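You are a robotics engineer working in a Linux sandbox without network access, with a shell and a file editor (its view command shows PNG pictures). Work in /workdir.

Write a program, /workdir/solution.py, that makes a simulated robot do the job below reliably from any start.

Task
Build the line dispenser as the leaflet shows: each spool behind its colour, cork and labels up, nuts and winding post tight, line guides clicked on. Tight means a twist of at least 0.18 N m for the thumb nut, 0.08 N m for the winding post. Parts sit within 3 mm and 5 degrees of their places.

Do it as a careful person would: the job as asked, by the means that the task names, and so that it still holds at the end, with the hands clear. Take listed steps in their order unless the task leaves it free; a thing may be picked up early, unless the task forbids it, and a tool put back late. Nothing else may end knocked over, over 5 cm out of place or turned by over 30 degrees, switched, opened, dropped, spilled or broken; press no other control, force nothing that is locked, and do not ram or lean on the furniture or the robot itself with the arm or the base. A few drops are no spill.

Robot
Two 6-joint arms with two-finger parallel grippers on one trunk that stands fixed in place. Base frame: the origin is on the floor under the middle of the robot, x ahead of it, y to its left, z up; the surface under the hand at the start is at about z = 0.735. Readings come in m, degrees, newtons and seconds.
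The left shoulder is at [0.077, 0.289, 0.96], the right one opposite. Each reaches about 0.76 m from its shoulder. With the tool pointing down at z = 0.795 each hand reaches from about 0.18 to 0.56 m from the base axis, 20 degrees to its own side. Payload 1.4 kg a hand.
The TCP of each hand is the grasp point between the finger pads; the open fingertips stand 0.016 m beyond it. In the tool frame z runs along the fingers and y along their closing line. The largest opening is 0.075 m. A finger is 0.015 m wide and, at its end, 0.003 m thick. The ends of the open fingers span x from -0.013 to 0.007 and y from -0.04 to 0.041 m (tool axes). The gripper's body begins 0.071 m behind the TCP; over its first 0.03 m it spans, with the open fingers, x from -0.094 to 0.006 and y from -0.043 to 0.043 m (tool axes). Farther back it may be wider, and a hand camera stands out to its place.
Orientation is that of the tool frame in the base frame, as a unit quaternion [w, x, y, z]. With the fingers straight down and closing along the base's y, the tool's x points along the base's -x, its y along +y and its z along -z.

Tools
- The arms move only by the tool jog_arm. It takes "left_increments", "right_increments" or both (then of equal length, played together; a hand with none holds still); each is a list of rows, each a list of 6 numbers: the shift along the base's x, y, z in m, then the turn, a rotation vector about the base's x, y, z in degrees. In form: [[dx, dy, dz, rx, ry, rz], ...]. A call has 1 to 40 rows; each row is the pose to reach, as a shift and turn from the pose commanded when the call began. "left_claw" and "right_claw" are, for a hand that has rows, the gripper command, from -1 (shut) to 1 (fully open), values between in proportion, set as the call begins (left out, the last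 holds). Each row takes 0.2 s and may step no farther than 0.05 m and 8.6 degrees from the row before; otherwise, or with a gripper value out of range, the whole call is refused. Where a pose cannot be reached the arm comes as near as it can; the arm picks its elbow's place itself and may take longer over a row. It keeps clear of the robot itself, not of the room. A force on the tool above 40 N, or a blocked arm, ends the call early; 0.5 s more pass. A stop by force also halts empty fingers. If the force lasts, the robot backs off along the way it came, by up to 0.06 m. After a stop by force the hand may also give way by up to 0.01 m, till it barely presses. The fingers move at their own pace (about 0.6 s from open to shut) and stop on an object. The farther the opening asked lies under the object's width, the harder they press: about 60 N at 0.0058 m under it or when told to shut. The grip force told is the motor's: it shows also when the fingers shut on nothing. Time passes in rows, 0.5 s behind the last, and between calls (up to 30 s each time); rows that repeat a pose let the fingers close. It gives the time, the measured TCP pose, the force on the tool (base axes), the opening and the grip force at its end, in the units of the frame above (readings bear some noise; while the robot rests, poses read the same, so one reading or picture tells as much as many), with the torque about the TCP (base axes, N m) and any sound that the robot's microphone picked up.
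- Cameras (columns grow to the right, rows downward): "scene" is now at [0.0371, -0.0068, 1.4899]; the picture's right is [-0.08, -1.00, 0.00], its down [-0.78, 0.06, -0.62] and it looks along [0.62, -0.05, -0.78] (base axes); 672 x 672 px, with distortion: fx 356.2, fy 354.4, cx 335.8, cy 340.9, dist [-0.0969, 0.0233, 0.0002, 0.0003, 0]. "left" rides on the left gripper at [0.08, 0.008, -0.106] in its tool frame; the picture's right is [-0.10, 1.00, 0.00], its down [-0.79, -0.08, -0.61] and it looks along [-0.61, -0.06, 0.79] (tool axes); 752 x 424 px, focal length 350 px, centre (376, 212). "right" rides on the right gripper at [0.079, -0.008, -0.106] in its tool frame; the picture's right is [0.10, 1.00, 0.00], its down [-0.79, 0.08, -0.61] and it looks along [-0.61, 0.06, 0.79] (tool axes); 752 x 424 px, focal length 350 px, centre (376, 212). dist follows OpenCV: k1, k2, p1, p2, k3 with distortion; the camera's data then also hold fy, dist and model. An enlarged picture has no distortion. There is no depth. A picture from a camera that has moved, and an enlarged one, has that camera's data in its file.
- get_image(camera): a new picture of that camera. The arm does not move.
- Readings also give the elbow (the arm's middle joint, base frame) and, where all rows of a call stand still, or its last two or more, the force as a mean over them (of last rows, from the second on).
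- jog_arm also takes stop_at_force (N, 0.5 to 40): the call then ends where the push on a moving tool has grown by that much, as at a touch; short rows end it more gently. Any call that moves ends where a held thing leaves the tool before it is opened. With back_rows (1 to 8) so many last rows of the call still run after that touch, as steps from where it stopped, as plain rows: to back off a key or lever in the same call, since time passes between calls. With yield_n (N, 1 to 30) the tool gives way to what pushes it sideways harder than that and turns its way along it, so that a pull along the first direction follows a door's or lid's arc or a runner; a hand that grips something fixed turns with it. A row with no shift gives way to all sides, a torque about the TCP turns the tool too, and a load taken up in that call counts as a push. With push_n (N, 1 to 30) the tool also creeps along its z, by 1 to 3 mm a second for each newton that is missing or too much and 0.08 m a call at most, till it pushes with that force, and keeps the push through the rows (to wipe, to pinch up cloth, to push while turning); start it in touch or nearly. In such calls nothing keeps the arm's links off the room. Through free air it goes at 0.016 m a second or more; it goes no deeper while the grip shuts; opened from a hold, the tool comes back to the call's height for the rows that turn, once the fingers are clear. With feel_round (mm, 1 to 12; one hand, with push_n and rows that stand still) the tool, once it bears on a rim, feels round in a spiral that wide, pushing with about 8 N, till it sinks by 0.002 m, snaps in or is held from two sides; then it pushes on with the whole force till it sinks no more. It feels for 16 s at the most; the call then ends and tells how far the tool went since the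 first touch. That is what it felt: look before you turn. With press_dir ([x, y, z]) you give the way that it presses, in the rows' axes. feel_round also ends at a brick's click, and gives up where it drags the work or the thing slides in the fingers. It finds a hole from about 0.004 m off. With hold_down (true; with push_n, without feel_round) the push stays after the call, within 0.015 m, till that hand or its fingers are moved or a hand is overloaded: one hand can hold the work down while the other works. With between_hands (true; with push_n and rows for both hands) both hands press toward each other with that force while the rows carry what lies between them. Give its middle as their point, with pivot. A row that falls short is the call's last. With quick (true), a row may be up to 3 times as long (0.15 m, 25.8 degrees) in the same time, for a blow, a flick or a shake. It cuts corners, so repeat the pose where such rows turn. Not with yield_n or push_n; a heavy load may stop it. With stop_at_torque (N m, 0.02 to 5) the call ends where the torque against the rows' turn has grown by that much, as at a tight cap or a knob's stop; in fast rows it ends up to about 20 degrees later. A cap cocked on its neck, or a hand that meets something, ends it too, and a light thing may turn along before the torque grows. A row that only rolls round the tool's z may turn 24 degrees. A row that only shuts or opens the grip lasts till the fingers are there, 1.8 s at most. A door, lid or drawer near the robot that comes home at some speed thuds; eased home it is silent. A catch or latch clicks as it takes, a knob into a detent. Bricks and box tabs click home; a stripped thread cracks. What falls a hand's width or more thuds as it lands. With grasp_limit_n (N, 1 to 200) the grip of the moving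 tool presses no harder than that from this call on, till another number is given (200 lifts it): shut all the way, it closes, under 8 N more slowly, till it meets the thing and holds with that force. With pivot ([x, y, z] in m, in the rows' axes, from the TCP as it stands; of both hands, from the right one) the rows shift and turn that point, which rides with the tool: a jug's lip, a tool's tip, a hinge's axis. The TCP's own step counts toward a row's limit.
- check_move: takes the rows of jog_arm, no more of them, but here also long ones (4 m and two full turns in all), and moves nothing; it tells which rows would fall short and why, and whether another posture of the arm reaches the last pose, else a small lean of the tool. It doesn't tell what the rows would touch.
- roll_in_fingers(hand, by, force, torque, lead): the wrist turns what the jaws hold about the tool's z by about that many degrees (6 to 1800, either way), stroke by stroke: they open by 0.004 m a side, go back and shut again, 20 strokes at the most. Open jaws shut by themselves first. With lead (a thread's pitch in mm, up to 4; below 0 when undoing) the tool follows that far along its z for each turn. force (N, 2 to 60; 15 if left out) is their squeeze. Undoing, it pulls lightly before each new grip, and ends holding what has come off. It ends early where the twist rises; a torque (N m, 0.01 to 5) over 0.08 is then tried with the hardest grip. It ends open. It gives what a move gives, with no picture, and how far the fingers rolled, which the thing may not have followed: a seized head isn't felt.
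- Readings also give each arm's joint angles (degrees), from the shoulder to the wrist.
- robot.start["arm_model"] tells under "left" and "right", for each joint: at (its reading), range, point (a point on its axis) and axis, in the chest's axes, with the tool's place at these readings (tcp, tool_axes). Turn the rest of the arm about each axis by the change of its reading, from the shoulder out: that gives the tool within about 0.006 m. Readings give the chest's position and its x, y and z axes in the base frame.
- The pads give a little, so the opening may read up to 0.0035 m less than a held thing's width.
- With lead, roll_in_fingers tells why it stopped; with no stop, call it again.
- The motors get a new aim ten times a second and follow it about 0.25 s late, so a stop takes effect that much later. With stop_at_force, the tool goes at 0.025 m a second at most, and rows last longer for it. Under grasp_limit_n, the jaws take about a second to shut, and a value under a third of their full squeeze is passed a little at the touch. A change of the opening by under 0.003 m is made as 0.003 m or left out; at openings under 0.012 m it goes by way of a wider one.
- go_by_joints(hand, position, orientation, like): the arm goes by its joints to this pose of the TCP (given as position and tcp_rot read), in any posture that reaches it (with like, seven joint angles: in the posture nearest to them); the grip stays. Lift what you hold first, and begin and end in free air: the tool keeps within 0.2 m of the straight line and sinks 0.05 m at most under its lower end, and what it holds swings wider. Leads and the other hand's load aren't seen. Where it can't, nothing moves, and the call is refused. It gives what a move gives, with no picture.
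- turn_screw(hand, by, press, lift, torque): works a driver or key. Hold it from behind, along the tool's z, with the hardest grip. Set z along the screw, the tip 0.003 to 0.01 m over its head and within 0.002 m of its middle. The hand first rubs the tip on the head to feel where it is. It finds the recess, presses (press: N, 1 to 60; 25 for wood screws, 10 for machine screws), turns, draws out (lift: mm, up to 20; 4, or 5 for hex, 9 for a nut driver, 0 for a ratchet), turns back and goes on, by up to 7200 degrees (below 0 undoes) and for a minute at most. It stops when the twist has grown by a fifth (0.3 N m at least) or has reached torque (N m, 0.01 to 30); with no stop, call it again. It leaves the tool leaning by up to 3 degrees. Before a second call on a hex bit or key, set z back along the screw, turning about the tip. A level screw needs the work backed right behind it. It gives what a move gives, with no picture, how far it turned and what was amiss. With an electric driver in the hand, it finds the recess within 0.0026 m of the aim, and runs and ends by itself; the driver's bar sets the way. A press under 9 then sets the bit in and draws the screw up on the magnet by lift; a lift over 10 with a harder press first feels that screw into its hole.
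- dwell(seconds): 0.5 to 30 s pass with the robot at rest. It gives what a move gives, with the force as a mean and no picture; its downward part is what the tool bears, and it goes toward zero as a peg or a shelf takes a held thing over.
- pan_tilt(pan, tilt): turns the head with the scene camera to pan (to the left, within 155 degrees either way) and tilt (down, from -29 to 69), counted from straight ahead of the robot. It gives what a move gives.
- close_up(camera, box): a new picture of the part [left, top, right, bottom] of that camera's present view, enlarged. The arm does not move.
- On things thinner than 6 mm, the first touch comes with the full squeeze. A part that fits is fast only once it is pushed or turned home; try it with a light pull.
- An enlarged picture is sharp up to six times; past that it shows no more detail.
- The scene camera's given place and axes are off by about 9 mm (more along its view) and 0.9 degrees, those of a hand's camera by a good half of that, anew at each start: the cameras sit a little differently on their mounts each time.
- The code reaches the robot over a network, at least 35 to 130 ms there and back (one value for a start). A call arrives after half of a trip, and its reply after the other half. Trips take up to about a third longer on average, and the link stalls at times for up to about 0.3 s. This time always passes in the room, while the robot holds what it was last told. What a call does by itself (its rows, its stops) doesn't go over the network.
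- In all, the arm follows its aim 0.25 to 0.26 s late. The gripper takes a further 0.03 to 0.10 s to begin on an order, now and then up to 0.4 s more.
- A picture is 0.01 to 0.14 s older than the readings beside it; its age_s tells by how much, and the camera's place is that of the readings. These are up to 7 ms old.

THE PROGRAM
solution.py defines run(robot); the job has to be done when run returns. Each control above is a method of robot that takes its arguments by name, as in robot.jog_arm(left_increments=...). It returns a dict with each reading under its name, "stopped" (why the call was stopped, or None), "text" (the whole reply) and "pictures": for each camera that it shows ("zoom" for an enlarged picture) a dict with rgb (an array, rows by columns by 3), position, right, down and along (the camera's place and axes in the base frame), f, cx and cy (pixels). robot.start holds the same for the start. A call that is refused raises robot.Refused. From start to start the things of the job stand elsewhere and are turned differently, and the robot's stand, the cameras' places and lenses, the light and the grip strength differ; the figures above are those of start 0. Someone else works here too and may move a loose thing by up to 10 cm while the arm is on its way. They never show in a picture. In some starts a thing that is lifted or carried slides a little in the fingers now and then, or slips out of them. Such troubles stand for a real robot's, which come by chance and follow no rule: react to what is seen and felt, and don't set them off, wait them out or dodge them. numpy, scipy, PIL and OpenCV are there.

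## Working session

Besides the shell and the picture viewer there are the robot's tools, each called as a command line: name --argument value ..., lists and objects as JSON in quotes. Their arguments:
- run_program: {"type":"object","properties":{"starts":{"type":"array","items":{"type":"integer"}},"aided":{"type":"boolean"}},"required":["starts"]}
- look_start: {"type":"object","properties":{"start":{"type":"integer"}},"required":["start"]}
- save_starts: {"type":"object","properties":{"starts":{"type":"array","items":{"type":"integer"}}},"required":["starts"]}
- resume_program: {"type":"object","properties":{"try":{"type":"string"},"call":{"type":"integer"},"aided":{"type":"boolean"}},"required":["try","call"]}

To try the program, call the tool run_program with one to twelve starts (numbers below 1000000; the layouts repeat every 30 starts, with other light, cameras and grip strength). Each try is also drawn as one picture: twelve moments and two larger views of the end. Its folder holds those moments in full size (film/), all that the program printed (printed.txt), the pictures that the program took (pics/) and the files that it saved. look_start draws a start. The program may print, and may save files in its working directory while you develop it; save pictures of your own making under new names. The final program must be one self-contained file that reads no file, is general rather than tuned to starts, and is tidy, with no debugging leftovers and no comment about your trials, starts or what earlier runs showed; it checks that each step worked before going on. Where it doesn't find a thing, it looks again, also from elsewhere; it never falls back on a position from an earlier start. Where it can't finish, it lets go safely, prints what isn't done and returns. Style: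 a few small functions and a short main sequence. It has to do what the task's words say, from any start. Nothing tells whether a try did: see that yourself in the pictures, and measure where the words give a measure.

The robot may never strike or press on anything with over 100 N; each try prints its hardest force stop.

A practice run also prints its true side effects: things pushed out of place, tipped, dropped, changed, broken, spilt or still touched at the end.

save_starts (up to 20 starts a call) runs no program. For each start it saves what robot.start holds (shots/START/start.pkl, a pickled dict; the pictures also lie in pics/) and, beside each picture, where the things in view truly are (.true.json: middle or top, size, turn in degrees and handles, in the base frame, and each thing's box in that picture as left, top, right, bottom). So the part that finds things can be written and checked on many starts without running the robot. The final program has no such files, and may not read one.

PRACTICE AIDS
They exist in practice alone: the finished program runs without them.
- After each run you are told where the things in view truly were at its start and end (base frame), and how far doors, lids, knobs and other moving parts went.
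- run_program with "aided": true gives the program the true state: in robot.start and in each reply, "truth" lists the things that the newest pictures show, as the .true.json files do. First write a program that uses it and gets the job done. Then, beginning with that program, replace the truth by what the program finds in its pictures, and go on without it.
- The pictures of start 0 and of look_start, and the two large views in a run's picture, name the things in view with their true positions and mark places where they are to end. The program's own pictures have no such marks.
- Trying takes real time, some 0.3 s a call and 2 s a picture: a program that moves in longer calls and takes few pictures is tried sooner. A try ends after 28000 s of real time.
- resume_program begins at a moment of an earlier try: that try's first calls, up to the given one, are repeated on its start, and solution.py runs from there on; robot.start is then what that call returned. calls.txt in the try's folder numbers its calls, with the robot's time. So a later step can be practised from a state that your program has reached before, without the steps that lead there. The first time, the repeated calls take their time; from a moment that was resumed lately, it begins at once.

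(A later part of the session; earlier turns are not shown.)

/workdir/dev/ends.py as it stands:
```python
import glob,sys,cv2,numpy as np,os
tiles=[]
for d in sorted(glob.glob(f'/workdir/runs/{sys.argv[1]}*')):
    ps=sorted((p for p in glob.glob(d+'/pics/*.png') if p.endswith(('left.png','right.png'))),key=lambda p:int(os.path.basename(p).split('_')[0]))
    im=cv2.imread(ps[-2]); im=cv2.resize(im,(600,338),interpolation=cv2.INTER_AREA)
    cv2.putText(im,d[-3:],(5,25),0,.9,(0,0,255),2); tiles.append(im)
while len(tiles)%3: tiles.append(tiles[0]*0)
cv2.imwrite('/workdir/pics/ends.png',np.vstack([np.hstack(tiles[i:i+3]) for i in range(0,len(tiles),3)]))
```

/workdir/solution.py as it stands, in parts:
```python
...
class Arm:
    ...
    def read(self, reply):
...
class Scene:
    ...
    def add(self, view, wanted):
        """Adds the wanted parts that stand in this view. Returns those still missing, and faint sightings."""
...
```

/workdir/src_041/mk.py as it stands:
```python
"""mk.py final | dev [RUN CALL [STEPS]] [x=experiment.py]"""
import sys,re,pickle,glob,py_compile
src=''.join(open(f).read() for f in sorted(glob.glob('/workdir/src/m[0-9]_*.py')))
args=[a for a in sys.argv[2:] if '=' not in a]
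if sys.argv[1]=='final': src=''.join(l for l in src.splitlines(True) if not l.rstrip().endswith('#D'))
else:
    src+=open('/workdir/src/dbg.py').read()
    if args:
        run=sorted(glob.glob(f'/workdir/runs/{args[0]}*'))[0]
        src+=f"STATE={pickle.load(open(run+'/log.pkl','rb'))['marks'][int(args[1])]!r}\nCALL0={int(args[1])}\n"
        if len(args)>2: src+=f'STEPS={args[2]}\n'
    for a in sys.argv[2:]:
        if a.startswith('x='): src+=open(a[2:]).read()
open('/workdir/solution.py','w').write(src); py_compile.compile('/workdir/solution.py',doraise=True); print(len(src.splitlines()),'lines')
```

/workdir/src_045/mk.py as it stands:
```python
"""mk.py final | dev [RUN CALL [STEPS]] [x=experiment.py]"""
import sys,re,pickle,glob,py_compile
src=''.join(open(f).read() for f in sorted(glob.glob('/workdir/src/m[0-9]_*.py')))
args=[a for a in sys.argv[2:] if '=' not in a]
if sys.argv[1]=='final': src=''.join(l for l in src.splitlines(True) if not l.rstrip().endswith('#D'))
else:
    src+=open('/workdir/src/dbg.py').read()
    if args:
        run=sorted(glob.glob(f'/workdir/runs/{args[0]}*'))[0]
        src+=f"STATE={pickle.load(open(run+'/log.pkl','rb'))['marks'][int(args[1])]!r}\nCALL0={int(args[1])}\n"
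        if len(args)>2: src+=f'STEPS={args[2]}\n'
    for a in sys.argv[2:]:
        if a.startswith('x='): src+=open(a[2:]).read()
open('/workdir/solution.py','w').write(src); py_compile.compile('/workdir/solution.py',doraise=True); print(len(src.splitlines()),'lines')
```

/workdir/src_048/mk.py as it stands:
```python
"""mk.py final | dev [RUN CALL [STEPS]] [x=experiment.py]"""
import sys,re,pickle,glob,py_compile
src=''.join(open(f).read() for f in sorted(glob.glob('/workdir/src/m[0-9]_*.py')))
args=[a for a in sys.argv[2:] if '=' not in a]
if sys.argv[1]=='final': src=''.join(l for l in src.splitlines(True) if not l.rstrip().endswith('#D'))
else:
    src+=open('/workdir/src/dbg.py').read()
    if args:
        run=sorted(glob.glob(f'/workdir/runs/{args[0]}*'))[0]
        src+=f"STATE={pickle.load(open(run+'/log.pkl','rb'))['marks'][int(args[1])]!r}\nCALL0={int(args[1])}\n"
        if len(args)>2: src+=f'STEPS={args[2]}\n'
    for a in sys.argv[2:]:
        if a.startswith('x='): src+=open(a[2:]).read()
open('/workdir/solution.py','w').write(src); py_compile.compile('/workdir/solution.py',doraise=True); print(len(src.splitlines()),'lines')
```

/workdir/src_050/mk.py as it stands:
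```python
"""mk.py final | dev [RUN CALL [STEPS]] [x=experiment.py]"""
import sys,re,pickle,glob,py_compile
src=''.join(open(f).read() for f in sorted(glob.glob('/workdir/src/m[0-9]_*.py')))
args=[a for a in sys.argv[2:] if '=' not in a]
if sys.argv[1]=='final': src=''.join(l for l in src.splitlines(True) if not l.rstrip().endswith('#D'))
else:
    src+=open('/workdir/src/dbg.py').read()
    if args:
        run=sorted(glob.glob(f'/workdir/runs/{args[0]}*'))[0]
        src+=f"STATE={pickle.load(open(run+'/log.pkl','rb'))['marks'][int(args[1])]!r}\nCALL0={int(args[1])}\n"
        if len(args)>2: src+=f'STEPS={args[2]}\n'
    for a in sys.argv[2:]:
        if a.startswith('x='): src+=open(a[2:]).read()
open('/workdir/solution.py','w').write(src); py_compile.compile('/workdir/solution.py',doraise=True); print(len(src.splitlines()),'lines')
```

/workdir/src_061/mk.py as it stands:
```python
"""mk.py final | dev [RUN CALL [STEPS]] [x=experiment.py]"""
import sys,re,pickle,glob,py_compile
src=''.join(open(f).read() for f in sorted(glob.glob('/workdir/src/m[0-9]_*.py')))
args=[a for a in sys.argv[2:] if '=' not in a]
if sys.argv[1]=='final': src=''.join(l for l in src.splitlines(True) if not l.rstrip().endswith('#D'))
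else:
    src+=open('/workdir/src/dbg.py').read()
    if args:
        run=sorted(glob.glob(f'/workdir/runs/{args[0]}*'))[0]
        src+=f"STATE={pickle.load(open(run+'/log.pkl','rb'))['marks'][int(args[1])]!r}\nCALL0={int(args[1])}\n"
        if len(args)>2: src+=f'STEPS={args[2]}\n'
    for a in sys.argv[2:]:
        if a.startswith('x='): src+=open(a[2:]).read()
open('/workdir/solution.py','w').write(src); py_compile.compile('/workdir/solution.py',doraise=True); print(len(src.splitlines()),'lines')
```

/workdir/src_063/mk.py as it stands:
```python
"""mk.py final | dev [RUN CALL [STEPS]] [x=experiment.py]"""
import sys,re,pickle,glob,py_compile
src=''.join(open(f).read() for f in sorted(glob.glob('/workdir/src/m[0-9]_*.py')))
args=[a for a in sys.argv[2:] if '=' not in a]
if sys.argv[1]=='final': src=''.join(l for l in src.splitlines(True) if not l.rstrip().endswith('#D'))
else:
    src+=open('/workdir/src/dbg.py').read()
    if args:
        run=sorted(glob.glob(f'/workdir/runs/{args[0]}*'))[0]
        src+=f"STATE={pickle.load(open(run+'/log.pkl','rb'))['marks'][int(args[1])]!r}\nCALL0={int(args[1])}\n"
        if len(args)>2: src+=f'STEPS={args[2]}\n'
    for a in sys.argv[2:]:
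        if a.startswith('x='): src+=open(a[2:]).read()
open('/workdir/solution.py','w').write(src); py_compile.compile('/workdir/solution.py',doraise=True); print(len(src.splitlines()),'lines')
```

```bash
cd /workdir; grep "MOVE\|MISS\|LEFT\|RESULT\|sits\|EXAMINED\|heard\|SCENE" runs/064*/notes.txt | cut -c1-170
```

```text
SCENE -0.58 [345.  12.] -68.0 4 of 4 offset [-4.23 13.56 -0.  ] t=1771.5 call=1059 pics=2
MOVE mount right guide  [ 537. -223.] 80 tilt 0 guide blue [-92.  -24.1] -180
LEFT ON PEG False T [0.294, 0.082, 0.765] tilt 1
MISS it has slipped out of the fingers
SCENE -0.58 [345.  12.] -68.0 4 of 4 offset [-4.23 13.56 -0.  ] t=1823.4 call=1090 pics=13
MOVE examine right guide  [ 520. -274.] 65
EXAMINED guide T [0.51, -0.269, 0.755] tilt 0
SCENE -0.58 [345.  12.] -68.0 4 of 4 offset [-4.23 13.56 -0.  ] t=1841.3 call=1097 pics=17
MOVE examine left guide  [289.5   90.87] 115
EXAMINED guide T [0.294, 0.082, 0.765] tilt 0
SCENE -0.58 [345.  12.] -68.0 4 of 4 offset [-4.23 13.56 -0.  ] t=1860.6 call=1104 pics=21
MOVE shift_part left guide  [294.2   82.42] 106 tilt 10 to [440. 140.]
SCENE -0.58 [348.   9.] -68.0 4 of 4 offset [-2.74 11.41 -0.  ] t=1910.2 call=1129 pics=26
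MOVE mount left guide  [450. 148.] -20 tilt 0 guide blue [-92.  -24.1] 0
  !! 1147 heard: snap
sits [ 0.86 -0.05 -2.18] T-est [ 0.12 -0.89  1.68] tilt 0 yaw 0.0
RESULT None
SCENE -0.58 [348.   6.] -68.0 3 of 3 offset [-2.2  7.4 -0. ] t=1957.2 call=1158 pics=35
MOVE mount right guide  [ 507.78 -273.35] 55 tilt 0 guide yellow [-12.  -24.1] -180
LEFT ON PEG False T [0.323, 0.008, 0.765] tilt 1
MISS it has slipped out of the fingers
SCENE -0.58 [348.   6.] -68.0 3 of 3 offset [-2.2  7.4 -0. ] t=1999.8 call=1185 pics=44
MOVE examine right guide  [ 504. -332.] 75
EXAMINED guide T [0.493, -0.319, 0.755] tilt 0
SCENE -0.58 [348.   6.] -68.0 3 of 3 offset [-2.2  7.4 -0. ] t=2016.8 call=1192 pics=48
MOVE examine left guide  [323.1    6.63] 110
EXAMINED guide T [0.323, 0.008, 0.765] tilt 0
SCENE -0.58 [348.   6.] -68.0 3 of 3 offset [-2.2  7.4 -0. ] t=2036.3 call=1199 pics=52
MOVE shift_part left guide  [326.36   8.43] 105 tilt 10 to [440. 120.]
SCENE -0.58 [348.   3.] -68.0 3 of 3 offset [-1.87  5.04 -0.  ] t=2082.9 call=1223 pics=57
MOVE mount left guide  [448.5  120.87] -20 tilt 0 guide yellow [-12.  -24.1] 0
  !! 1247 heard: snap
sits [ 0.85  0.09 -2.72] T-est [-0.39 -0.48  2.22] tilt 0 yaw 0.0
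RESULT None
SCENE -0.58 [348.   3.] -68.0 2 of 2 offset [-2.16  4.93 -0.  ] t=2133.2 call=1257 pics=68
MOVE mount right guide  [ 491.12 -321.97] 72 tilt 0 guide brown [ 68.  -24.1] 0
LEFT ON PEG False T [0.352, -0.067, 0.766] tilt 1
MISS it has slipped out of the fingers
SCENE -0.58 [348.   3.] -68.0 2 of 2 offset [-2.16  4.93 -0.  ] t=2175.7 call=1284 pics=77
MOVE examine right guide  [354. -72.] 110
EXAMINED guide T [0.352, -0.067, 0.765] tilt 0
SCENE -0.58 [348.   3.] -68.0 2 of 2 offset [-2.16  4.93 -0.  ] t=2194.8 call=1291 pics=81
MOVE shift_part left guide  [352.86 -70.22] 107 tilt 10 to [440. 120.]
SCENE -0.58 [351.   0.] -68.0 2 of 2 offset [-0.4  4.8 -0. ] t=2242.0 call=1315 pics=86
MOVE mount left guide  [454.5  124.87] 160 tilt 0 guide brown [ 68.  -24.1] -180
  !! 1353 heard: snap
sits [-0.1  -0.7  -1.73] T-est [0.97 0.51 1.23] tilt 0 yaw 0.0
RESULT None
```

```bash
cd /workdir/src; python mk.py final; cp -r /workdir/src /workdir/src_065; cd ..; cp solution.py final_v2.py; awk 'length>120{print FILENAME": "FNR": "length}' solution.py; grep -n "note(\|truth\|keep(\|#D\|mark(\|open(\|pickle\|turned(" solution.py; python -m pyflakes solution.py 2>&1 | head; python - <<'E'
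import ast,builtins
src=open('/workdir/solution.py').read(); t=ast.parse(src)
top={n.name for n in t.body if isinstance(n,(ast.FunctionDef,ast.ClassDef))}
for n in t.body:
    if isinstance(n,ast.Assign):
        for x in ast.walk(n.targets[0]):
            if isinstance(x,ast.Name): top.add(x.id)
    if isinstance(n,(ast.Import,ast.ImportFrom)): top|={a.asname or a.name for a in n.names}
loads=[x.id for x in ast.walk(t) if isinstance(x,ast.Name) and isinstance(x.ctx,ast.Load)]
stores={x.id for x in ast.walk(t) if isinstance(x,ast.Name) and not isinstance(x.ctx,ast.Load)}|{x.arg for x in ast.walk(t) if isinstance(x,ast.arg)}|{x.name for x in ast.walk(t) if isinstance(x,(ast.FunctionDef,ast.ExceptHandler))}
print('unused',top-set(loads)); print('undefined',set(loads)-top-stores-set(dir(builtins)))
for f in ast.walk(t):
    if isinstance(f,ast.FunctionDef):
        st={x.id for x in ast.walk(f) if isinstance(x,ast.Name) and isinstance(x.ctx,ast.Store)}; ld={x.id for x in ast.walk(f) if isinstance(x,ast.Name) and isinstance(x.ctx,ast.Load)}
        if st-ld-{'_'}: print(f.name,st-ld)
attrs=[x.attr for x in ast.walk(t) if isinstance(x,ast.Attribute)]
for c in t.body:
    if isinstance(c,ast.ClassDef):
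        for m in c.body:
            if isinstance(m,ast.FunctionDef) and m.name not in attrs and m.name!='__init__': print('method unused',m.name)
E
sed -n '/^def twist_home/,/^def haul/p' solution.py
```

```text
1805 lines
python3.13: No module named pyflakes
unused {'run'}
undefined set()
def twist_home(arm):
    """Turns a seated thread on as far as the pads take it along. Returns the mean twist that this takes.

    There is no torque stop here, since the wrist springs back from one and may loosen the thread again.
    """
    twists = []
    for _ in range(6):
        arm.roll(9, 3.1)
        twists.append(arm.reply[arm.side + '_wrist_torque'][2])
    return np.mean(twists[1:])


def tighten(arm, scene, home):
    """Screws a nut or the post down, stroke by stroke, until it meets its seat, and then twists it tight."""
    kind, base, seated, tight = KINDS[home.kind], scene.base, False, False
    azimuth = arm.azimuth(base @ home.pose)

    def over(base, yaw, height=0):
        return upright(apply(base, home.pose[:3, 3]) + UP * (height + .001), azimuth + yaw) @ grip_on(home.kind)

    arm.travel(over(base, 0), CRUISE + .02, opening=.063)
    base = find_base(arm, base, .035)
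    off = base[:3, 3] - scene.base[:3, 3]
    arm.go(over(base, 100, .04))
    for stroke in range(24):
        for attempt in range(4):
            arm.settle(over(base, 100))
            if attempt == 0 and stroke % 4 == 0:
                base = find_base(arm, base, .015)
            if norm((arm.hand - over(base, 100))[:3, 3]) < .003:
                break
        arm.shut(60 if seated else kind.squeeze)
        if arm.width < .5 * kind.width:
            raise Miss(f'the {home.kind} is not between the fingers')
        if seated:
            seated, tight = False, twist_home(arm) > 1.25 * TIGHT[home.kind]
        else:
            seated = arm.roll(200, 10, sink=.002, stop_at_torque=TIGHT[home.kind])
        arm.let_go(.062 - arm.width, CRUISE + .02 - arm.hand[2, 3] if tight else .015)
        if tight:
            break
        arm.roll(wrap(heading(-arm.aim[:3, 0]) - azimuth) - 100, 22)
    arm.go(over(base, 0, .06))
    if not tight or height_on_pin(arm, home, base, kind.seat) > kind.seat + .0045:
        raise Miss(f'the {home.kind} is not tight')
    scene.memory.untight = [part for part in scene.memory.untight if part[:2] != home[:2]]
    return off


def haul(arm, scene, handle, grip, way):
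```

run_program --starts '[483,484,485,486,487,488,489,490,491,492,493,494]'

```text
start 483: the program ran to its end; ended at 1715 s after 967 calls; force stops 0; side effects: none; picture: runs/065_start483/film.png
truly, at the start (base frame, m): dispenser base middle [0.46, 0.026, 0.769], turned -114.0 degrees; brake disc middle [0.252, 0.252, 0.74], turned 2.0 degrees; suture spool middle [0.538, 0.291, 0.749], turned -95.0 degrees; brake disc middle [0.66, 0.205, 0.74], turned -21.0 degrees; suture spool middle [0.619, 0.28, 0.749], turned -95.0 degrees; brake disc middle [0.618, 0.067, 0.74], turned 47.0 degrees; suture spool middle [0.447, 0.253, 0.749], turned -56.0 degrees; thumb nut middle [0.492, -0.294, 0.747], turned 11.0 degrees; line guide middle [0.404, -0.311, 0.755], turned -71.0 degrees; thumb nut middle [0.506, -0.363, 0.747], turned 11.0 degrees; line guide middle [0.414, -0.362, 0.755], turned -91.0 degrees; thumb nut middle [0.519, -0.432, 0.747], turned 11.0 degrees; line guide middle [0.424, -0.413, 0.755], turned -74.0 degrees; winding post middle [0.438, -0.462, 0.77], turned 11.0 degrees; fittings tray middle [0.457, -0.377, 0.74], turned -79.0 degrees
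truly, at the end (base frame, m): dispenser base middle [0.344, 0.002, 0.769], turned -75.0 degrees; suture spool middle [0.346, 0.099, 0.771], turned -105.0 degrees; suture spool middle [0.367, 0.022, 0.771], turned -150.0 degrees; suture spool middle [0.388, -0.056, 0.771], turned -132.0 degrees; thumb nut middle [0.346, 0.098, 0.793], turned -55.0 degrees; line guide middle [0.296, 0.084, 0.763], turned 105.0 degrees; thumb nut middle [0.368, 0.021, 0.793], turned 41.0 degrees; line guide middle [0.317, 0.007, 0.763], turned -75.0 degrees; thumb nut middle [0.389, -0.056, 0.793], turned -2.0 degrees; line guide middle [0.339, -0.07, 0.763], turned 106.0 degrees; winding post middle [0.341, -0.123, 0.778], turned 67.0 degrees; fittings tray middle [0.457, -0.377, 0.74], turned -79.0 degrees
The line dispenser is built.

start 484: the program ran to its end; ended at 2067 s after 1190 calls; force stops 0; side effects: none; picture: runs/065_start484/film.png
truly, at the start (base frame, m): dispenser base middle [0.419, -0.213, 0.769], turned 168.0 degrees; brake disc middle [0.575, -0.007, 0.74], turned 76.0 degrees; suture spool middle [0.441, 0.031, 0.749], turned -108.0 degrees; brake disc middle [0.662, -0.21, 0.74], turned 61.0 degrees; suture spool middle [0.545, 0.103, 0.749], turned -102.0 degrees; brake disc middle [0.611, 0.223, 0.74], turned -91.0 degrees; suture spool middle [0.43, 0.124, 0.749], turned -51.0 degrees; thumb nut middle [0.478, -0.375, 0.747], turned 5.0 degrees; line guide middle [0.389, -0.383, 0.755], turned -77.0 degrees; thumb nut middle [0.485, -0.444, 0.747], turned 5.0 degrees; line guide middle [0.394, -0.435, 0.755], turned -97.0 degrees; line guide middle [0.398, -0.486, 0.755], turned -80.0 degrees; winding post middle [0.408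, -0.537, 0.77], turned 5.0 degrees; fittings tray middle [0.436, -0.454, 0.74], turned -85.0 degrees
truly, at the end (base frame, m): dispenser base middle [0.376, -0.104, 0.769], turned 124.0 degrees; suture spool middle [0.404, -0.196, 0.771], turned -63.0 degrees; suture spool middle [0.359, -0.129, 0.771], turned 23.0 degrees; suture spool middle [0.315, -0.063, 0.771], turned -83.0 degrees; thumb nut middle [0.36, -0.129, 0.793], turned 7.0 degrees; line guide middle [0.447, -0.167, 0.763], turned -56.0 degrees; thumb nut middle [0.404, -0.196, 0.793], turned 11.0 degrees; line guide middle [0.403, -0.101, 0.763], turned -57.0 degrees; thumb nut middle [0.315, -0.063, 0.793], turned 43.0 degrees; line guide middle [0.359, -0.034, 0.763], turned 123.0 degrees; winding post middle [0.34, 0.016, 0.778], turned 92.0 degrees; fittings tray middle [0.436, -0.454, 0.74], turned -85.0 degrees
The line dispenser is built.

start 485: the program ran to its end; ended at 2130 s after 1191 calls; force stops 0; side effects: none; picture: runs/065_start485/film.png
truly, at the start (base frame, m): dispenser base middle [0.496, 0.098, 0.769], turned -8.0 degrees; brake disc middle [0.685, 0.177, 0.74], turned 51.0 degrees; suture spool middle [0.593, 0.314, 0.749], turned -95.0 degrees; brake disc middle [0.715, 0.035, 0.74], turned -137.0 degrees; suture spool middle [0.783, 0.314, 0.749], turned -57.0 degrees; brake disc middle [0.512, -0.09, 0.74], turned 43.0 degrees; suture spool middle [0.453, 0.234, 0.749], turned -75.0 degrees; thumb nut middle [0.575, -0.242, 0.747], turned 28.0 degrees; line guide middle [0.495, -0.285, 0.755], turned -54.0 degrees; thumb nut middle [0.608, -0.304, 0.747], turned 28.0 degrees; line guide middle [0.52, -0.331, 0.755], turned -74.0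 degrees; thumb nut middle [0.641, -0.366, 0.747], turned 28.0 degrees; line guide middle [0.545, -0.376, 0.755], turned -57.0 degrees; winding post middle [0.573, -0.419, 0.77], turned 28.0 degrees; fittings tray middle [0.566, -0.332, 0.74], turned -62.0 degrees
truly, at the end (base frame, m): dispenser base middle [0.359, -0.047, 0.769], turned -50.0 degrees; suture spool middle [0.322, 0.042, 0.771], turned -141.0 degrees; suture spool middle [0.373, -0.019, 0.771], turned -149.0 degrees; suture spool middle [0.425, -0.081, 0.771], turned -113.0 degrees; thumb nut middle [0.322, 0.042, 0.793], turned -82.0 degrees; line guide middle [0.282, 0.009, 0.763], turned 130.0 degrees; thumb nut middle [0.373, -0.019, 0.793], turned -49.0 degrees; line guide middle [0.333, -0.053, 0.763], turned -50.0 degrees; thumb nut middle [0.424, -0.081, 0.793], turned 56.0 degrees; line guide middle [0.385, -0.114, 0.763], turned -51.0 degrees; winding post middle [0.409, -0.162, 0.778], turned 70.0 degrees
The line dispenser is built.

start 486: the program ran to its end; ended at 1805 s after 1016 calls; force stops 1, the hardest at 40 N; side effects: none; picture: runs/065_start486/film.png
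truly, at the start (base frame, m): dispenser base middle [0.324, -0.022, 0.769], turned -15.0 degrees; brake disc middle [0.589, 0.014, 0.74], turned 147.0 degrees; suture spool middle [0.4, 0.219, 0.749], turned -126.0 degrees; brake disc middle [0.721, 0.393, 0.74], turned 161.0 degrees; brake disc middle [0.575, 0.326, 0.74], turned -15.0 degrees; suture spool middle [0.5, 0.285, 0.749], turned -31.0 degrees; thumb nut middle [0.496, -0.279, 0.747], turned -30.0 degrees; line guide middle [0.418, -0.234, 0.755], turned -112.0 degrees; thumb nut middle [0.461, -0.34, 0.747], turned -30.0 degrees; line guide middle [0.392, -0.279, 0.755], turned -132.0 degrees; thumb nut middle [0.426, -0.4, 0.747], turned -30.0 degrees; line guide middle [0.366, -0.324, 0.755], turned -115.0 degrees; winding post middle [0.345, -0.37, 0.77], turned -30.0 degrees; fittings tray middle [0.415, -0.319, 0.74], turned -120.0 degrees
truly, at the end (base frame, m): dispenser base middle [0.352, -0.011, 0.769], turned -64.0 degrees; brake disc middle [0.371, 0.013, 0.752], turned 110.0 degrees; suture spool middle [0.336, 0.084, 0.771], turned -154.0 degrees; suture spool middle [0.371, 0.013, 0.771], turned -161.0 degrees; suture spool middle [0.407, -0.059, 0.771], turned -168.0 degrees; thumb nut middle [0.336, 0.084, 0.793], turned 78.0 degrees; line guide middle [0.289, 0.061, 0.763], turned -63.0 degrees; thumb nut middle [0.407, -0.059, 0.793], turned -24.0 degrees; line guide middle [0.325, -0.011, 0.763], turned -64.0 degrees; thumb nut middle [0.371, 0.012, 0.793], turned -67.0 degrees; line guide middle [0.36, -0.082, 0.763], turned 116.0 degrees; winding post middle [0.373, -0.134, 0.778], turned 13.0 degrees; fittings tray middle [0.415, -0.319, 0.74], turned -120.0 degrees
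The line dispenser is built.

start 487: the program ran to its end; ended at 1764 s after 1023 calls; force stops 0; side effects: none; picture: runs/065_start487/film.png
truly, at the start (base frame, m): dispenser base middle [0.496, 0.103, 0.769], turned -13.0 degrees; brake disc middle [0.48, 0.446, 0.74], turned -84.0 degrees; suture spool middle [0.54, 0.312, 0.749], turned -136.0 degrees; brake disc middle [0.583, 0.401, 0.74], turned -81.0 degrees; suture spool middle [0.661, 0.31, 0.749], turned -75.0 degrees; brake disc middle [0.766, 0.32, 0.74], turned 57.0 degrees; suture spool middle [0.395, 0.333, 0.749], turned -80.0 degrees; thumb nut middle [0.615, -0.197, 0.747], turned -35.0 degrees; line guide middle [0.541, -0.146, 0.755], turned -117.0 degrees; thumb nut middle [0.575, -0.254, 0.747], turned -35.0 degrees; line guide middle [0.511, -0.188, 0.755], turned -137.0 degrees; thumb nut middle [0.535, -0.312, 0.747], turned -35.0 degrees; line guide middle [0.481, -0.231, 0.755], turned -120.0 degrees; winding post middle [0.456, -0.276, 0.77], turned -35.0 degrees; fittings tray middle [0.531, -0.23, 0.74], turned -125.0 degrees
truly, at the end (base frame, m): dispenser base middle [0.369, 0.01, 0.769], turned -76.0 degrees; suture spool middle [0.374, 0.107, 0.771], turned 174.0 degrees; suture spool middle [0.393, 0.029, 0.771], turned -91.0 degrees; suture spool middle [0.412, -0.049, 0.771], turned 141.0 degrees; thumb nut middle [0.412, -0.049, 0.793], turned 0.0 degrees; line guide middle [0.362, -0.061, 0.763], turned -76.0 degrees; thumb nut middle [0.393, 0.029, 0.793], turned -25.0 degrees; line guide middle [0.324, 0.094, 0.763], turned -76.0 degrees; thumb nut middle [0.374, 0.106, 0.793], turned 30.0 degrees; line guide middle [0.343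, 0.016, 0.763], turned -76.0 degrees; winding post middle [0.362, -0.115, 0.778], turned -4.0 degrees
The line dispenser is built.

start 488: the program ran to its end; ended at 1876 s after 1124 calls; force stops 0; side effects: none; picture: runs/065_start488/film.png
truly, at the start (base frame, m): dispenser base middle [0.432, 0.21, 0.769], turned 177.0 degrees; brake disc middle [0.604, 0.089, 0.74], turned -38.0 degrees; suture spool middle [0.547, 0.394, 0.749], turned -105.0 degrees; brake disc middle [0.639, 0.279, 0.74], turned -108.0 degrees; suture spool middle [0.743, 0.362, 0.749], turned -72.0 degrees; brake disc middle [0.339, 0.443, 0.74], turned -89.0 degrees; suture spool middle [0.455, 0.449, 0.749], turned -48.0 degrees; thumb nut middle [0.508, -0.057, 0.747], turned 24.0 degrees; line guide middle [0.425, -0.093, 0.755], turned -58.0 degrees; thumb nut middle [0.536, -0.121, 0.747], turned 24.0 degrees; line guide middle [0.446, -0.141, 0.755], turned -78.0 degrees; thumb nut middle [0.564, -0.185, 0.747], turned 24.0 degrees; line guide middle [0.467, -0.188, 0.755], turned -61.0 degrees; winding post middle [0.492, -0.233, 0.77], turned 24.0 degrees; fittings tray middle [0.492, -0.145, 0.74], turned -66.0 degrees
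truly, at the end (base frame, m): dispenser base middle [0.344, 0.138, 0.769], turned 100.0 degrees; suture spool middle [0.333, 0.042, 0.771], turned 111.0 degrees; suture spool middle [0.318, 0.121, 0.771], turned -145.0 degrees; suture spool middle [0.304, 0.2, 0.771], turned -51.0 degrees; thumb nut middle [0.333, 0.042, 0.793], turned -70.0 degrees; line guide middle [0.384, 0.052, 0.763], turned -80.0 degrees; thumb nut middle [0.319, 0.121, 0.793], turned 33.0 degrees; line guide middle [0.37, 0.13, 0.763], turned -80.0 degrees; thumb nut middle [0.305, 0.2, 0.793], turned 47.0 degrees; line guide middle [0.356, 0.209, 0.763], turned -80.0 degrees; winding post middle [0.358, 0.262, 0.778], turned 105.0 degrees; tissue box middle [0.207, -0.885, 0.886], turned 176.0 degrees
The line dispenser is built.

start 489: the program ran to its end; ended at 1598 s after 922 calls; force stops 0; side effects: none; picture: runs/065_start489/film.png
truly, at the start (base frame, m): dispenser base middle [0.497, 0.045, 0.769], turned -88.0 degrees; brake disc middle [0.627, -0.074, 0.74], turned -98.0 degrees; suture spool middle [0.54, 0.329, 0.749], turned -106.0 degrees; brake disc middle [0.547, 0.414, 0.74], turned 177.0 degrees; suture spool middle [0.583, 0.241, 0.749], turned -64.0 degrees; brake disc middle [0.665, 0.056, 0.74], turned -173.0 degrees; suture spool middle [0.41, 0.252, 0.749], turned -52.0 degrees; thumb nut middle [0.496, -0.213, 0.747], turned 3.0 degrees; line guide middle [0.406, -0.217, 0.755], turned -79.0 degrees; thumb nut middle [0.499, -0.283, 0.747], turned 3.0 degrees; line guide middle [0.408, -0.269, 0.755], turned -99.0 degrees; thumb nut middle [0.502, -0.353, 0.747], turned 3.0 degrees; line guide middle [0.411, -0.321, 0.755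], turned -82.0 degrees; winding post middle [0.418, -0.372, 0.77], turned 3.0 degrees; fittings tray middle [0.449, -0.29, 0.74], turned -87.0 degrees
truly, at the end (base frame, m): dispenser base middle [0.352, 0.013, 0.769], turned -58.0 degrees; suture spool middle [0.327, 0.106, 0.771], turned 174.0 degrees; suture spool middle [0.369, 0.038, 0.771], turned -99.0 degrees; suture spool middle [0.412, -0.03, 0.771], turned -153.0 degrees; thumb nut middle [0.327, 0.105, 0.793], turned -72.0 degrees; line guide middle [0.283, 0.078, 0.763], turned -58.0 degrees; thumb nut middle [0.37, 0.038, 0.793], turned 18.0 degrees; line guide middle [0.326, 0.01, 0.763], turned -58.0 degrees; thumb nut middle [0.412, -0.03, 0.793], turned 17.0 degrees; line guide middle [0.368, -0.058, 0.763], turned 122.0 degrees; winding post middle [0.386, -0.108, 0.778], turned 45.0 degrees; fittings tray middle [0.449, -0.29, 0.74], turned -87.0 degrees
The line dispenser is built.

start 490: the program ran to its end; ended at 1916 s after 1057 calls; force stops 0; side effects: none; picture: runs/065_start490/film.png
truly, at the start (base frame, m): dispenser base middle [0.502, 0.041, 0.769], turned -91.0 degrees; brake disc middle [0.677, 0.084, 0.74], turned 143.0 degrees; suture spool middle [0.538, 0.314, 0.749], turned -120.0 degrees; brake disc middle [0.383, -0.097, 0.74], turned 151.0 degrees; suture spool middle [0.763, 0.255, 0.749], turned -74.0 degrees; brake disc middle [0.584, 0.43, 0.74], turned 167.0 degrees; suture spool middle [0.372, 0.337, 0.749], turned -54.0 degrees; thumb nut middle [0.629, -0.258, 0.747], turned -24.0 degrees; line guide middle [0.547, -0.221, 0.755], turned -106.0 degrees; thumb nut middle [0.601, -0.322, 0.747], turned -24.0 degrees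; line guide middle [0.526, -0.269, 0.755], turned -126.0 degrees; thumb nut middle [0.572, -0.386, 0.747], turned -24.0 degrees; line guide middle [0.505, -0.316, 0.755], turned -109.0 degrees; winding post middle [0.489, -0.365, 0.77], turned -24.0 degrees; fittings tray middle [0.553, -0.306, 0.74], turned -114.0 degrees
truly, at the end (base frame, m): dispenser base middle [0.376, -0.007, 0.769], turned -68.0 degrees; suture spool middle [0.367, 0.089, 0.771], turned -174.0 degrees; suture spool middle [0.397, 0.015, 0.771], turned -105.0 degrees; suture spool middle [0.428, -0.059, 0.771], turned 168.0 degrees; thumb nut middle [0.428, -0.059, 0.793], turned -24.0 degrees; line guide middle [0.319, 0.069, 0.763], turned -68.0 degrees; thumb nut middle [0.398, 0.015, 0.793], turned 14.0 degrees; line guide middle [0.349, -0.005, 0.763], turned -68.0 degrees; thumb nut middle [0.367, 0.089, 0.793], turned 13.0 degrees; line guide middle [0.38, -0.079, 0.763], turned 112.0 degrees; winding post middle [0.389, -0.132, 0.778], turned 15.0 degrees
The line dispenser is built.

start 491: the program ran to its end; ended at 2139 s after 1177 calls; force stops 0; side effects: none; picture: runs/065_start491/film.png
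truly, at the start (base frame, m): dispenser base middle [0.587, 0.024, 0.769], turned -110.0 degrees; brake disc middle [0.373, -0.081, 0.74], turned -170.0 degrees; suture spool middle [0.593, 0.235, 0.749], turned -124.0 degrees; brake disc middle [0.438, 0.064, 0.74], turned 86.0 degrees; brake disc middle [0.763, 0.232, 0.74], turned -110.0 degrees; suture spool middle [0.484, 0.287, 0.749], turned -24.0 degrees; thumb nut middle [0.555, -0.297, 0.747], turned 4.0 degrees; line guide middle [0.466, -0.304, 0.755], turned -78.0 degrees; thumb nut middle [0.56, -0.367, 0.747], turned 4.0 degrees; line guide middle [0.469, -0.356, 0.755], turned -98.0 degrees; thumb nut middle [0.565, -0.437, 0.747], turned 4.0 degrees; line guide middle [0.473, -0.408, 0.755], turned -81.0 degrees; winding post middle [0.482, -0.458, 0.77], turned 4.0 degrees; fittings tray middle [0.511, -0.376, 0.74], turned -86.0 degrees
truly, at the end (base frame, m): dispenser base middle [0.376, -0.004, 0.769], turned -70.0 degrees; brake disc middle [0.398, 0.017, 0.752], turned -133.0 degrees; suture spool middle [0.371, 0.093, 0.771], turned -129.0 degrees; suture spool middle [0.398, 0.017, 0.771], turned 173.0 degrees; suture spool middle [0.426, -0.058, 0.771], turned -152.0 degrees; thumb nut middle [0.398, 0.017, 0.793], turned -25.0 degrees; line guide middle [0.322, 0.074, 0.763], turned -70.0 degrees; thumb nut middle [0.37, 0.092, 0.793], turned 118.0 degrees; line guide middle [0.349, -0.001, 0.763], turned -70.0 degrees; thumb nut middle [0.426, -0.058, 0.793], turned -71.0 degrees; line guide middle [0.377, -0.076, 0.763], turned 110.0 degrees; winding post middle [0.384, -0.129, 0.778], turned 54.0 degrees; fittings tray middle [0.511, -0.376, 0.74], turned -86.0 degrees
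The line dispenser is built.

start 492: the program ran to its end; ended at 2011 s after 1096 calls; force stops 0; side effects: none; picture: runs/065_start492/film.png
truly, at the start (base frame, m): dispenser base middle [0.373, 0.159, 0.769], turned -160.0 degrees; brake disc middle [0.636, 0.351, 0.74], turned 10.0 degrees; suture spool middle [0.475, 0.421, 0.749], turned -128.0 degrees; brake disc middle [0.586, 0.262, 0.74], turned 119.0 degrees; suture spool middle [0.636, 0.488, 0.749], turned -114.0 degrees; brake disc middle [0.711, 0.539, 0.74], turned -72.0 degrees; suture spool middle [0.435, 0.563, 0.749], turned -44.0 degrees; thumb nut middle [0.589, -0.096, 0.747], turned -21.0 degrees; line guide middle [0.505, -0.063, 0.755], turned -103.0 degrees; thumb nut middle [0.564, -0.161, 0.747], turned -21.0 degrees; line guide middle [0.486, -0.112, 0.755], turned -123.0 degrees; thumb nut middle [0.538, -0.226, 0.747], turned -21.0 degrees; line guide middle [0.468, -0.16, 0.755], turned -106.0 degrees; winding post middle [0.454, -0.21, 0.77], turned -21.0 degrees; fittings tray middle [0.515, -0.148, 0.74], turned -111.0 degrees
truly, at the end (base frame, m): dispenser base middle [0.402, 0.072, 0.769], turned -123.0 degrees; suture spool middle [0.476, 0.134, 0.771], turned 155.0 degrees; suture spool middle [0.431, 0.067, 0.771], turned 179.0 degrees; suture spool middle [0.388, -0.001, 0.771], turned -161.0 degrees; thumb nut middle [0.388, 0.0, 0.793], turned -32.0 degrees; line guide middle [0.344, 0.028, 0.763], turned 56.0 degrees; thumb nut middle [0.432, 0.067, 0.793], turned -7.0 degrees; line guide middle [0.432, 0.162, 0.763], turned 58.0 degrees; thumb nut middle [0.475, 0.134, 0.793], turned -55.0 degrees; line guide middle [0.388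, 0.095, 0.763], turned 57.0 degrees; winding post middle [0.306, -0.009, 0.778], turned 57.0 degrees; fittings tray middle [0.515, -0.148, 0.74], turned -111.0 degrees; tissue box middle [0.207, -0.785, 0.886], turned 176.0 degrees
The line dispenser is built.

start 493: the program ran to its end; ended at 2636 s after 1479 calls; force stops 1, the hardest at 40 N; side effects: none; picture: runs/065_start493/film.png
truly, at the start (base frame, m): dispenser base middle [0.394, -0.179, 0.769], turned -174.0 degrees; brake disc middle [0.629, -0.106, 0.74], turned -113.0 degrees; suture spool middle [0.546, 0.152, 0.749], turned -110.0 degrees; brake disc middle [0.625, 0.192, 0.74], turned -111.0 degrees; suture spool middle [0.658, 0.032, 0.749], turned -99.0 degrees; brake disc middle [0.611, -0.264, 0.74], turned -104.0 degrees; suture spool middle [0.417, 0.019, 0.749], turned -32.0 degrees; thumb nut middle [0.57, -0.495, 0.747], turned -34.0 degrees; line guide middle [0.495, -0.445, 0.755], turned -116.0 degrees; thumb nut middle [0.531, -0.554, 0.747], turned -34.0 degrees; line guide middle [0.466, -0.489, 0.755], turned -136.0 degrees; thumb nut middle [0.492, -0.612, 0.747], turned -34.0 degrees; line guide middle [0.437, -0.532, 0.755], turned -119.0 degrees; winding post middle [0.413, -0.577, 0.77], turned -34.0 degrees; fittings tray middle [0.486, -0.53, 0.74], turned -124.0 degrees
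truly, at the end (base frame, m): dispenser base middle [0.378, -0.074, 0.769], turned 144.0 degrees; suture spool middle [0.437, -0.151, 0.771], turned 78.0 degrees; brake disc middle [0.371, -0.103, 0.752], turned 28.0 degrees; suture spool middle [0.371, -0.103, 0.771], turned -177.0 degrees; brake disc middle [0.436, -0.151, 0.752], turned -134.0 degrees; suture spool middle [0.307, -0.056, 0.771], turned 8.0 degrees; thumb nut middle [0.372, -0.103, 0.793], turned 92.0 degrees; line guide middle [0.467, -0.109, 0.763], turned -37.0 degrees; thumb nut middle [0.307, -0.056, 0.793], turned -25.0 degrees; line guide middle [0.402, -0.062, 0.763], turned -36.0 degrees; thumb nut middle [0.436, -0.151, 0.793], turned -6.0 degrees; line guide middle [0.338, -0.014, 0.763], turned -37.0 degrees; winding post middle [0.303, 0.026, 0.778], turned 59.0 degrees; fittings tray middle [0.486, -0.53, 0.74], turned -124.0 degrees
The line dispenser is built.

start 494: the program ran to its end; ended at 1749 s after 1031 calls; force stops 0; side effects: none; picture: runs/065_start494/film.png
truly, at the start (base frame, m): dispenser base middle [0.43, 0.138, 0.769], turned 9.0 degrees; brake disc middle [0.563, 0.319, 0.74], turned 69.0 degrees; suture spool middle [0.473, 0.38, 0.749], turned -177.0 degrees; brake disc middle [0.646, 0.195, 0.74], turned 82.0 degrees; suture spool middle [0.668, 0.539, 0.749], turned -82.0 degrees; brake disc middle [0.416, 0.284, 0.74], turned 96.0 degrees; suture spool middle [0.529, 0.519, 0.749], turned -38.0 degrees; thumb nut middle [0.591, -0.064, 0.747], turned -12.0 degrees; line guide middle [0.503, -0.045, 0.755], turned -94.0 degrees; thumb nut middle [0.577, -0.132, 0.747], turned -12.0 degrees; line guide middle [0.492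, -0.096, 0.755], turned -114.0 degrees; thumb nut middle [0.562, -0.201, 0.747], turned -12.0 degrees; line guide middle [0.481, -0.147, 0.755], turned -97.0 degrees; winding post middle [0.476, -0.198, 0.77], turned -12.0 degrees; fittings tray middle [0.527, -0.127, 0.74], turned -102.0 degrees
truly, at the end (base frame, m): dispenser base middle [0.346, 0.074, 0.769], turned 61.0 degrees; suture spool middle [0.277, 0.007, 0.771], turned -14.0 degrees; suture spool middle [0.315, 0.077, 0.771], turned -147.0 degrees; suture spool middle [0.353, 0.147, 0.771], turned -92.0 degrees; thumb nut middle [0.354, 0.147, 0.793], turned -9.0 degrees; line guide middle [0.4, 0.122, 0.763], turned 62.0 degrees; thumb nut middle [0.316, 0.077, 0.793], turned 56.0 degrees; line guide middle [0.323, -0.018, 0.763], turned -119.0 degrees; thumb nut middle [0.277, 0.006, 0.793], turned -90.0 degrees; line guide middle [0.361, 0.052, 0.763], turned -118.0 degrees; winding post middle [0.435, 0.162, 0.778], turned 42.0 degrees; fittings tray middle [0.527, -0.127, 0.74], turned -102.0 degrees
The line dispenser is built.
```

```bash
cd /workdir; cat dev/chk049.py | cut -c1-200 | head -60; cat dev/ends2.py; tail -n3 runs/065_start*/printed.txt | head -60; head -5 runs/065_start483/calls.txt
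```

```text
import numpy as np
# base x,y,yaw ; spools ; nuts ; guides (x,y,yaw) ; post   (mm, copied from the end truth)
D={442:((371,46,52),[(292,-9),(341,54),(390,117)],[(292,-10),(341,54),(390,117)],[(333,-41,-128),(382,22,-127),(431,85,-127)],(472,119)),
443:((384,107,54),[(307,49),(355,114),(402,179)],[(355,114),(308,49),(402,178)],[(350,18,-126),(397,83,-126),(444,147,54)],(484,182)),
444:((358,-13,-75),[(361,83),(382,7),(403,-70)],[(360,84),(382,7),(403,-71)],[(331,-7,-75),(353,-84,-75),(310,70,-75)],(355,-138)),
445:((354,5,-81),[(366,101),(379,22),(392,-57)],[(367,100),(379,21),(392,-58)],[(315,92,-81),(328,13,-81),(341,-66,-81)],(337,-119)),
446:((342,-4,-69),[(335,92),(364,17),(392,-57)],[(392,-58),(364,17),(335,92)],[(287,73,-69),(315,-1,-69),(343,-76,-69)],(350,-129)),
447:((331,-14,93),[(308,-107),(304,-27),(299,53)],[(299,52),(304,-27),(308,-107)],[(360,-105,-87),(356,-25,-87),(351,55,-87)],(360,108)),
448:((375,81,-92),[(406,172),(403,92),(401,12)],[(404,92),(406,172),(401,12)],[(354,174,-92),(352,94,-92),(349,14,-92)],(336,-38)),
449:((373,14,-95),[(408,103),(401,23),(395,-57)],[(395,-57),(402,23),(408,103)],[(350,27,-94),(357,107,-95),(343,-52,-95)],(327,-103)),
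450:((324,-24,-89),[(350,69),(351,-12),(353,-92)],[(353,-91),(352,-11),(350,69)],[(301,-92,-89),(300,-12,-89),(298,68,-90)],(289,-144)),
451:((388,168,-122),[(461,231),(418,163),(376,96)],[(461,231),(418,163),(376,95)],[(417,258,-122),(374,190,-121),(332,122,58)],(294,85)),
452:((340,105,96),[(321,11),(313,91),(305,171)],[(305,170),(313,90),(322,11)],[(357,175,-84),(365,96,-84),(373,16,-84)],(364,228))}
X=np.array([-92,-12,68.])
for k,(b,s,n,g,p) in D.items():
    a=np.radians(b[2]); R=np.array([[np.cos(a),np.sin(a)],[-np.sin(a),np.cos(a)]]); L=lambda q:R@(np.array(q[:2])-b[:2])
    off=lambda q,y:min(np.hypot(*(L(q)-[x,y])) for x in X)
    print(k,'spool order',[int(abs(L(q)[0]-X).argmin()) for q in s],'worst mm: spool %.1f nut %.1f guide %.1f post %.1f'%(max(off(q,28) for q in s),max(off(q,28) for q in n),max(off(q,-24.1) for q in 
import glob,sys,cv2,numpy as np,os,json,re
exec(re.search(r'D=\{.*?\}\n',open(f'/workdir/dev/chk{sys.argv[1]}.py').read(),re.S)[0])
rows=[]
def proj(j,P):
    d=P-np.array(j['position']); z=d@j['along']; return np.array([d@j['right']/z*j['f']+j['cx'],d@j['down']/z*j['f']+j['cy']]),z
for d in sorted(glob.glob(f'/workdir/runs/{sys.argv[1]}*')):
    k=int(d[-3:]); b=D[k][0]; a=np.radians(b[2]); R=np.array([[np.cos(a),-np.sin(a)],[np.sin(a),np.cos(a)]])
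    ps=sorted(glob.glob(d+'/pics/*_zoom.png'),key=lambda p:int(os.path.basename(p).split('_')[0]))
    js=[json.load(open(p[:-3]+'json')) for p in ps]; js=[j.get('camera',j) if 'position' not in j else j for j in js]
    row=[]
    for slot,x in enumerate((-92,-12,68)):
        P=np.r_[(R@[x,28]+b[:2])/1e3,.77]
        hits=[]
        for p,j in zip(ps,js):
            if j['position'][2]>1.3: continue
            px,z=proj(j,P)
            if z>0 and abs(px-[j['cx'],j['cy']]).max()<1e4:
                im=None
                h,w=cv2.imread(p).shape[:2]
                if abs(px-[w/2,h/2]).max()<w*.27 and z<.24: hits.append(p)
        row.append(hits)
    # the last close look at a pin before any later pin or part is looked at
    allh=sorted(((int(os.path.basename(p).split('_')[0]),s,p) for s,h in enumerate(row) for p in h))
    runs=[]
    for n,s,p in allh:
        if runs and runs[-1][0]==s and n-runs[-1][2]<45: runs[-1]=(s,p,n)
        else: runs.append((s,p,n))
    tiles=[cv2.resize(cv2.imread(p),(150,150),interpolation=cv2.INTER_AREA) for s,p,n in runs[:12]]
    tiles+=[tiles[0]*0]*(12-len(tiles)); r=np.hstack(tiles); cv2.putText(r,str(k),(3,20),0,.7,(0,0,255),2); rows.append(r)
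cv2.imwrite('/workdir/pics/ends.png',np.vstack(rows))
==> runs/065_start483/printed.txt <==
The line dispenser is built.

==> runs/065_start484/printed.txt <==
The line dispenser is built.

==> runs/065_start485/printed.txt <==
The line dispenser is built.

==> runs/065_start486/printed.txt <==
The line dispenser is built.

==> runs/065_start487/printed.txt <==
The line dispenser is built.

==> runs/065_start488/printed.txt <==
The line dispenser is built.

==> runs/065_start489/printed.txt <==
The line dispenser is built.

==> runs/065_start490/printed.txt <==
The line dispenser is built.

==> runs/065_start491/printed.txt <==
The line dispenser is built.

==> runs/065_start492/printed.txt <==
The line dispenser is built.

==> runs/065_start493/printed.txt <==
The line dispenser is built.

==> runs/065_start494/printed.txt <==
The line dispenser is built.
1 0.8 s go_by_joints
2 1.6 s go_by_joints
3 2.8 s pan_tilt
4 6.7 s jog_arm
5 8.6 s jog_arm
```

```bash
cd /workdir; python - <<'E'
s=open('dev/chk049.py').read()
a=s.index('D={'); b=s.index('X=np.array')
D='''D={483:((344,2,-75),[(346,99),(367,22),(388,-56)],[(346,98),(368,21),(389,-56)],[(296,84,105),(317,7,-75),(339,-70,106)],(341,-123)),
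484:((376,-104,124),[(404,-196),(359,-129),(315,-63)],[(360,-129),(404,-196),(315,-63)],[(447,-167,-56),(403,-101,-57),(359,-34,123)],(340,16)),
485:((359,-47,-50),[(322,42),(373,-19),(425,-81)],[(322,42),(373,-19),(424,-81)],[(282,9,130),(333,-53,-50),(385,-114,-51)],(409,-162)),
486:((352,-11,-64),[(336,84),(371,13),(407,-59)],[(336,84),(407,-59),(371,12)],[(289,61,-63),(325,-11,-64),(360,-82,116)],(373,-134)),
487:((369,10,-76),[(374,107),(393,29),(412,-49)],[(412,-49),(393,29),(374,106)],[(362,-61,-76),(324,94,-76),(343,16,-76)],(362,-115)),
488:((344,138,100),[(333,42),(318,121),(304,200)],[(333,42),(319,121),(305,200)],[(384,52,-80),(370,130,-80),(356,209,-80)],(358,262)),
489:((352,13,-58),[(327,106),(369,38),(412,-30)],[(327,105),(370,38),(412,-30)],[(283,78,-58),(326,10,-58),(368,-58,122)],(386,-108)),
490:((376,-7,-68),[(367,89),(397,15),(428,-59)],[(428,-59),(398,15),(367,89)],[(319,69,-68),(349,-5,-68),(380,-79,112)],(389,-132)),
491:((376,-4,-70),[(371,93),(398,17),(426,-58)],[(398,17),(370,92),(426,-58)],[(322,74,-70),(349,-1,-70),(377,-76,110)],(384,-129)),
492:((402,72,-123),[(476,134),(431,67),(388,-1)],[(388,0),(432,67),(475,134)],[(344,28,56),(432,162,58),(388,95,57)],(306,-9)),
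493:((378,-74,144),[(437,-151),(371,-103),(307,-56)],[(372,-103),(307,-56),(436,-151)],[(467,-109,-37),(402,-62,-36),(338,-14,-37)],(303,26)),
494:((346,74,61),[(277,7),(315,77),(353,147)],[(354,147),(316,77),(277,6)],[(400,122,62),(323,-18,-119),(361,52,-118)],(435,162))}
'''
open('dev/chk065.py','w').write(s[:a]+D+s[b:])
E
python dev/chk065.py; python dev/ends.py 065; cp pics/ends.png pics/ends065a.png; python dev/ends2.py 065; cp pics/ends.png pics/ends065b.png; for s in 486 493; do grep -v "jog_arm$\|get_image$\|close_up$\|go_by_joints$" runs/065_start$s/calls.txt | head; done; ls runs/065_start486
```

```text
483 spool order [0, 1, 2] worst mm: spool 1.5 nut 1.2 guide 1.1 post 0.9 guide deg 1
484 spool order [0, 1, 2] worst mm: spool 0.8 nut 0.8 guide 1.1 post 1.5 guide deg 1
485 spool order [0, 1, 2] worst mm: spool 0.9 nut 0.9 guide 1.2 post 0.4 guide deg 1
486 spool order [0, 1, 2] worst mm: spool 1.3 nut 0.9 guide 1.0 post 1.2 guide deg 1
487 spool order [0, 1, 2] worst mm: spool 1.0 nut 0.7 guide 0.9 post 1.3 guide deg 0
488 spool order [0, 1, 2] worst mm: spool 0.8 nut 0.8 guide 0.5 post 1.0 guide deg 0
489 spool order [0, 1, 2] worst mm: spool 0.4 nut 0.9 guide 0.9 post 0.7 guide deg 0
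490 spool order [0, 1, 2] worst mm: spool 0.8 nut 0.8 guide 0.9 post 1.3 guide deg 0
491 spool order [0, 1, 2] worst mm: spool 1.0 nut 0.8 guide 0.4 post 0.8 guide deg 0
492 spool order [0, 1, 2] worst mm: spool 1.0 nut 0.6 guide 0.8 post 0.4 guide deg 1
493 spool order [0, 1, 2] worst mm: spool 1.1 nut 1.0 guide 1.0 post 1.2 guide deg 1
494 spool order [0, 1, 2] worst mm: spool 1.5 nut 1.1 guide 0.5 post 0.9 guide deg 1
3 2.7 s pan_tilt
3 2.7 s pan_tilt
calls.txt
film
film.png
pics
printed.txt
solution.py
```

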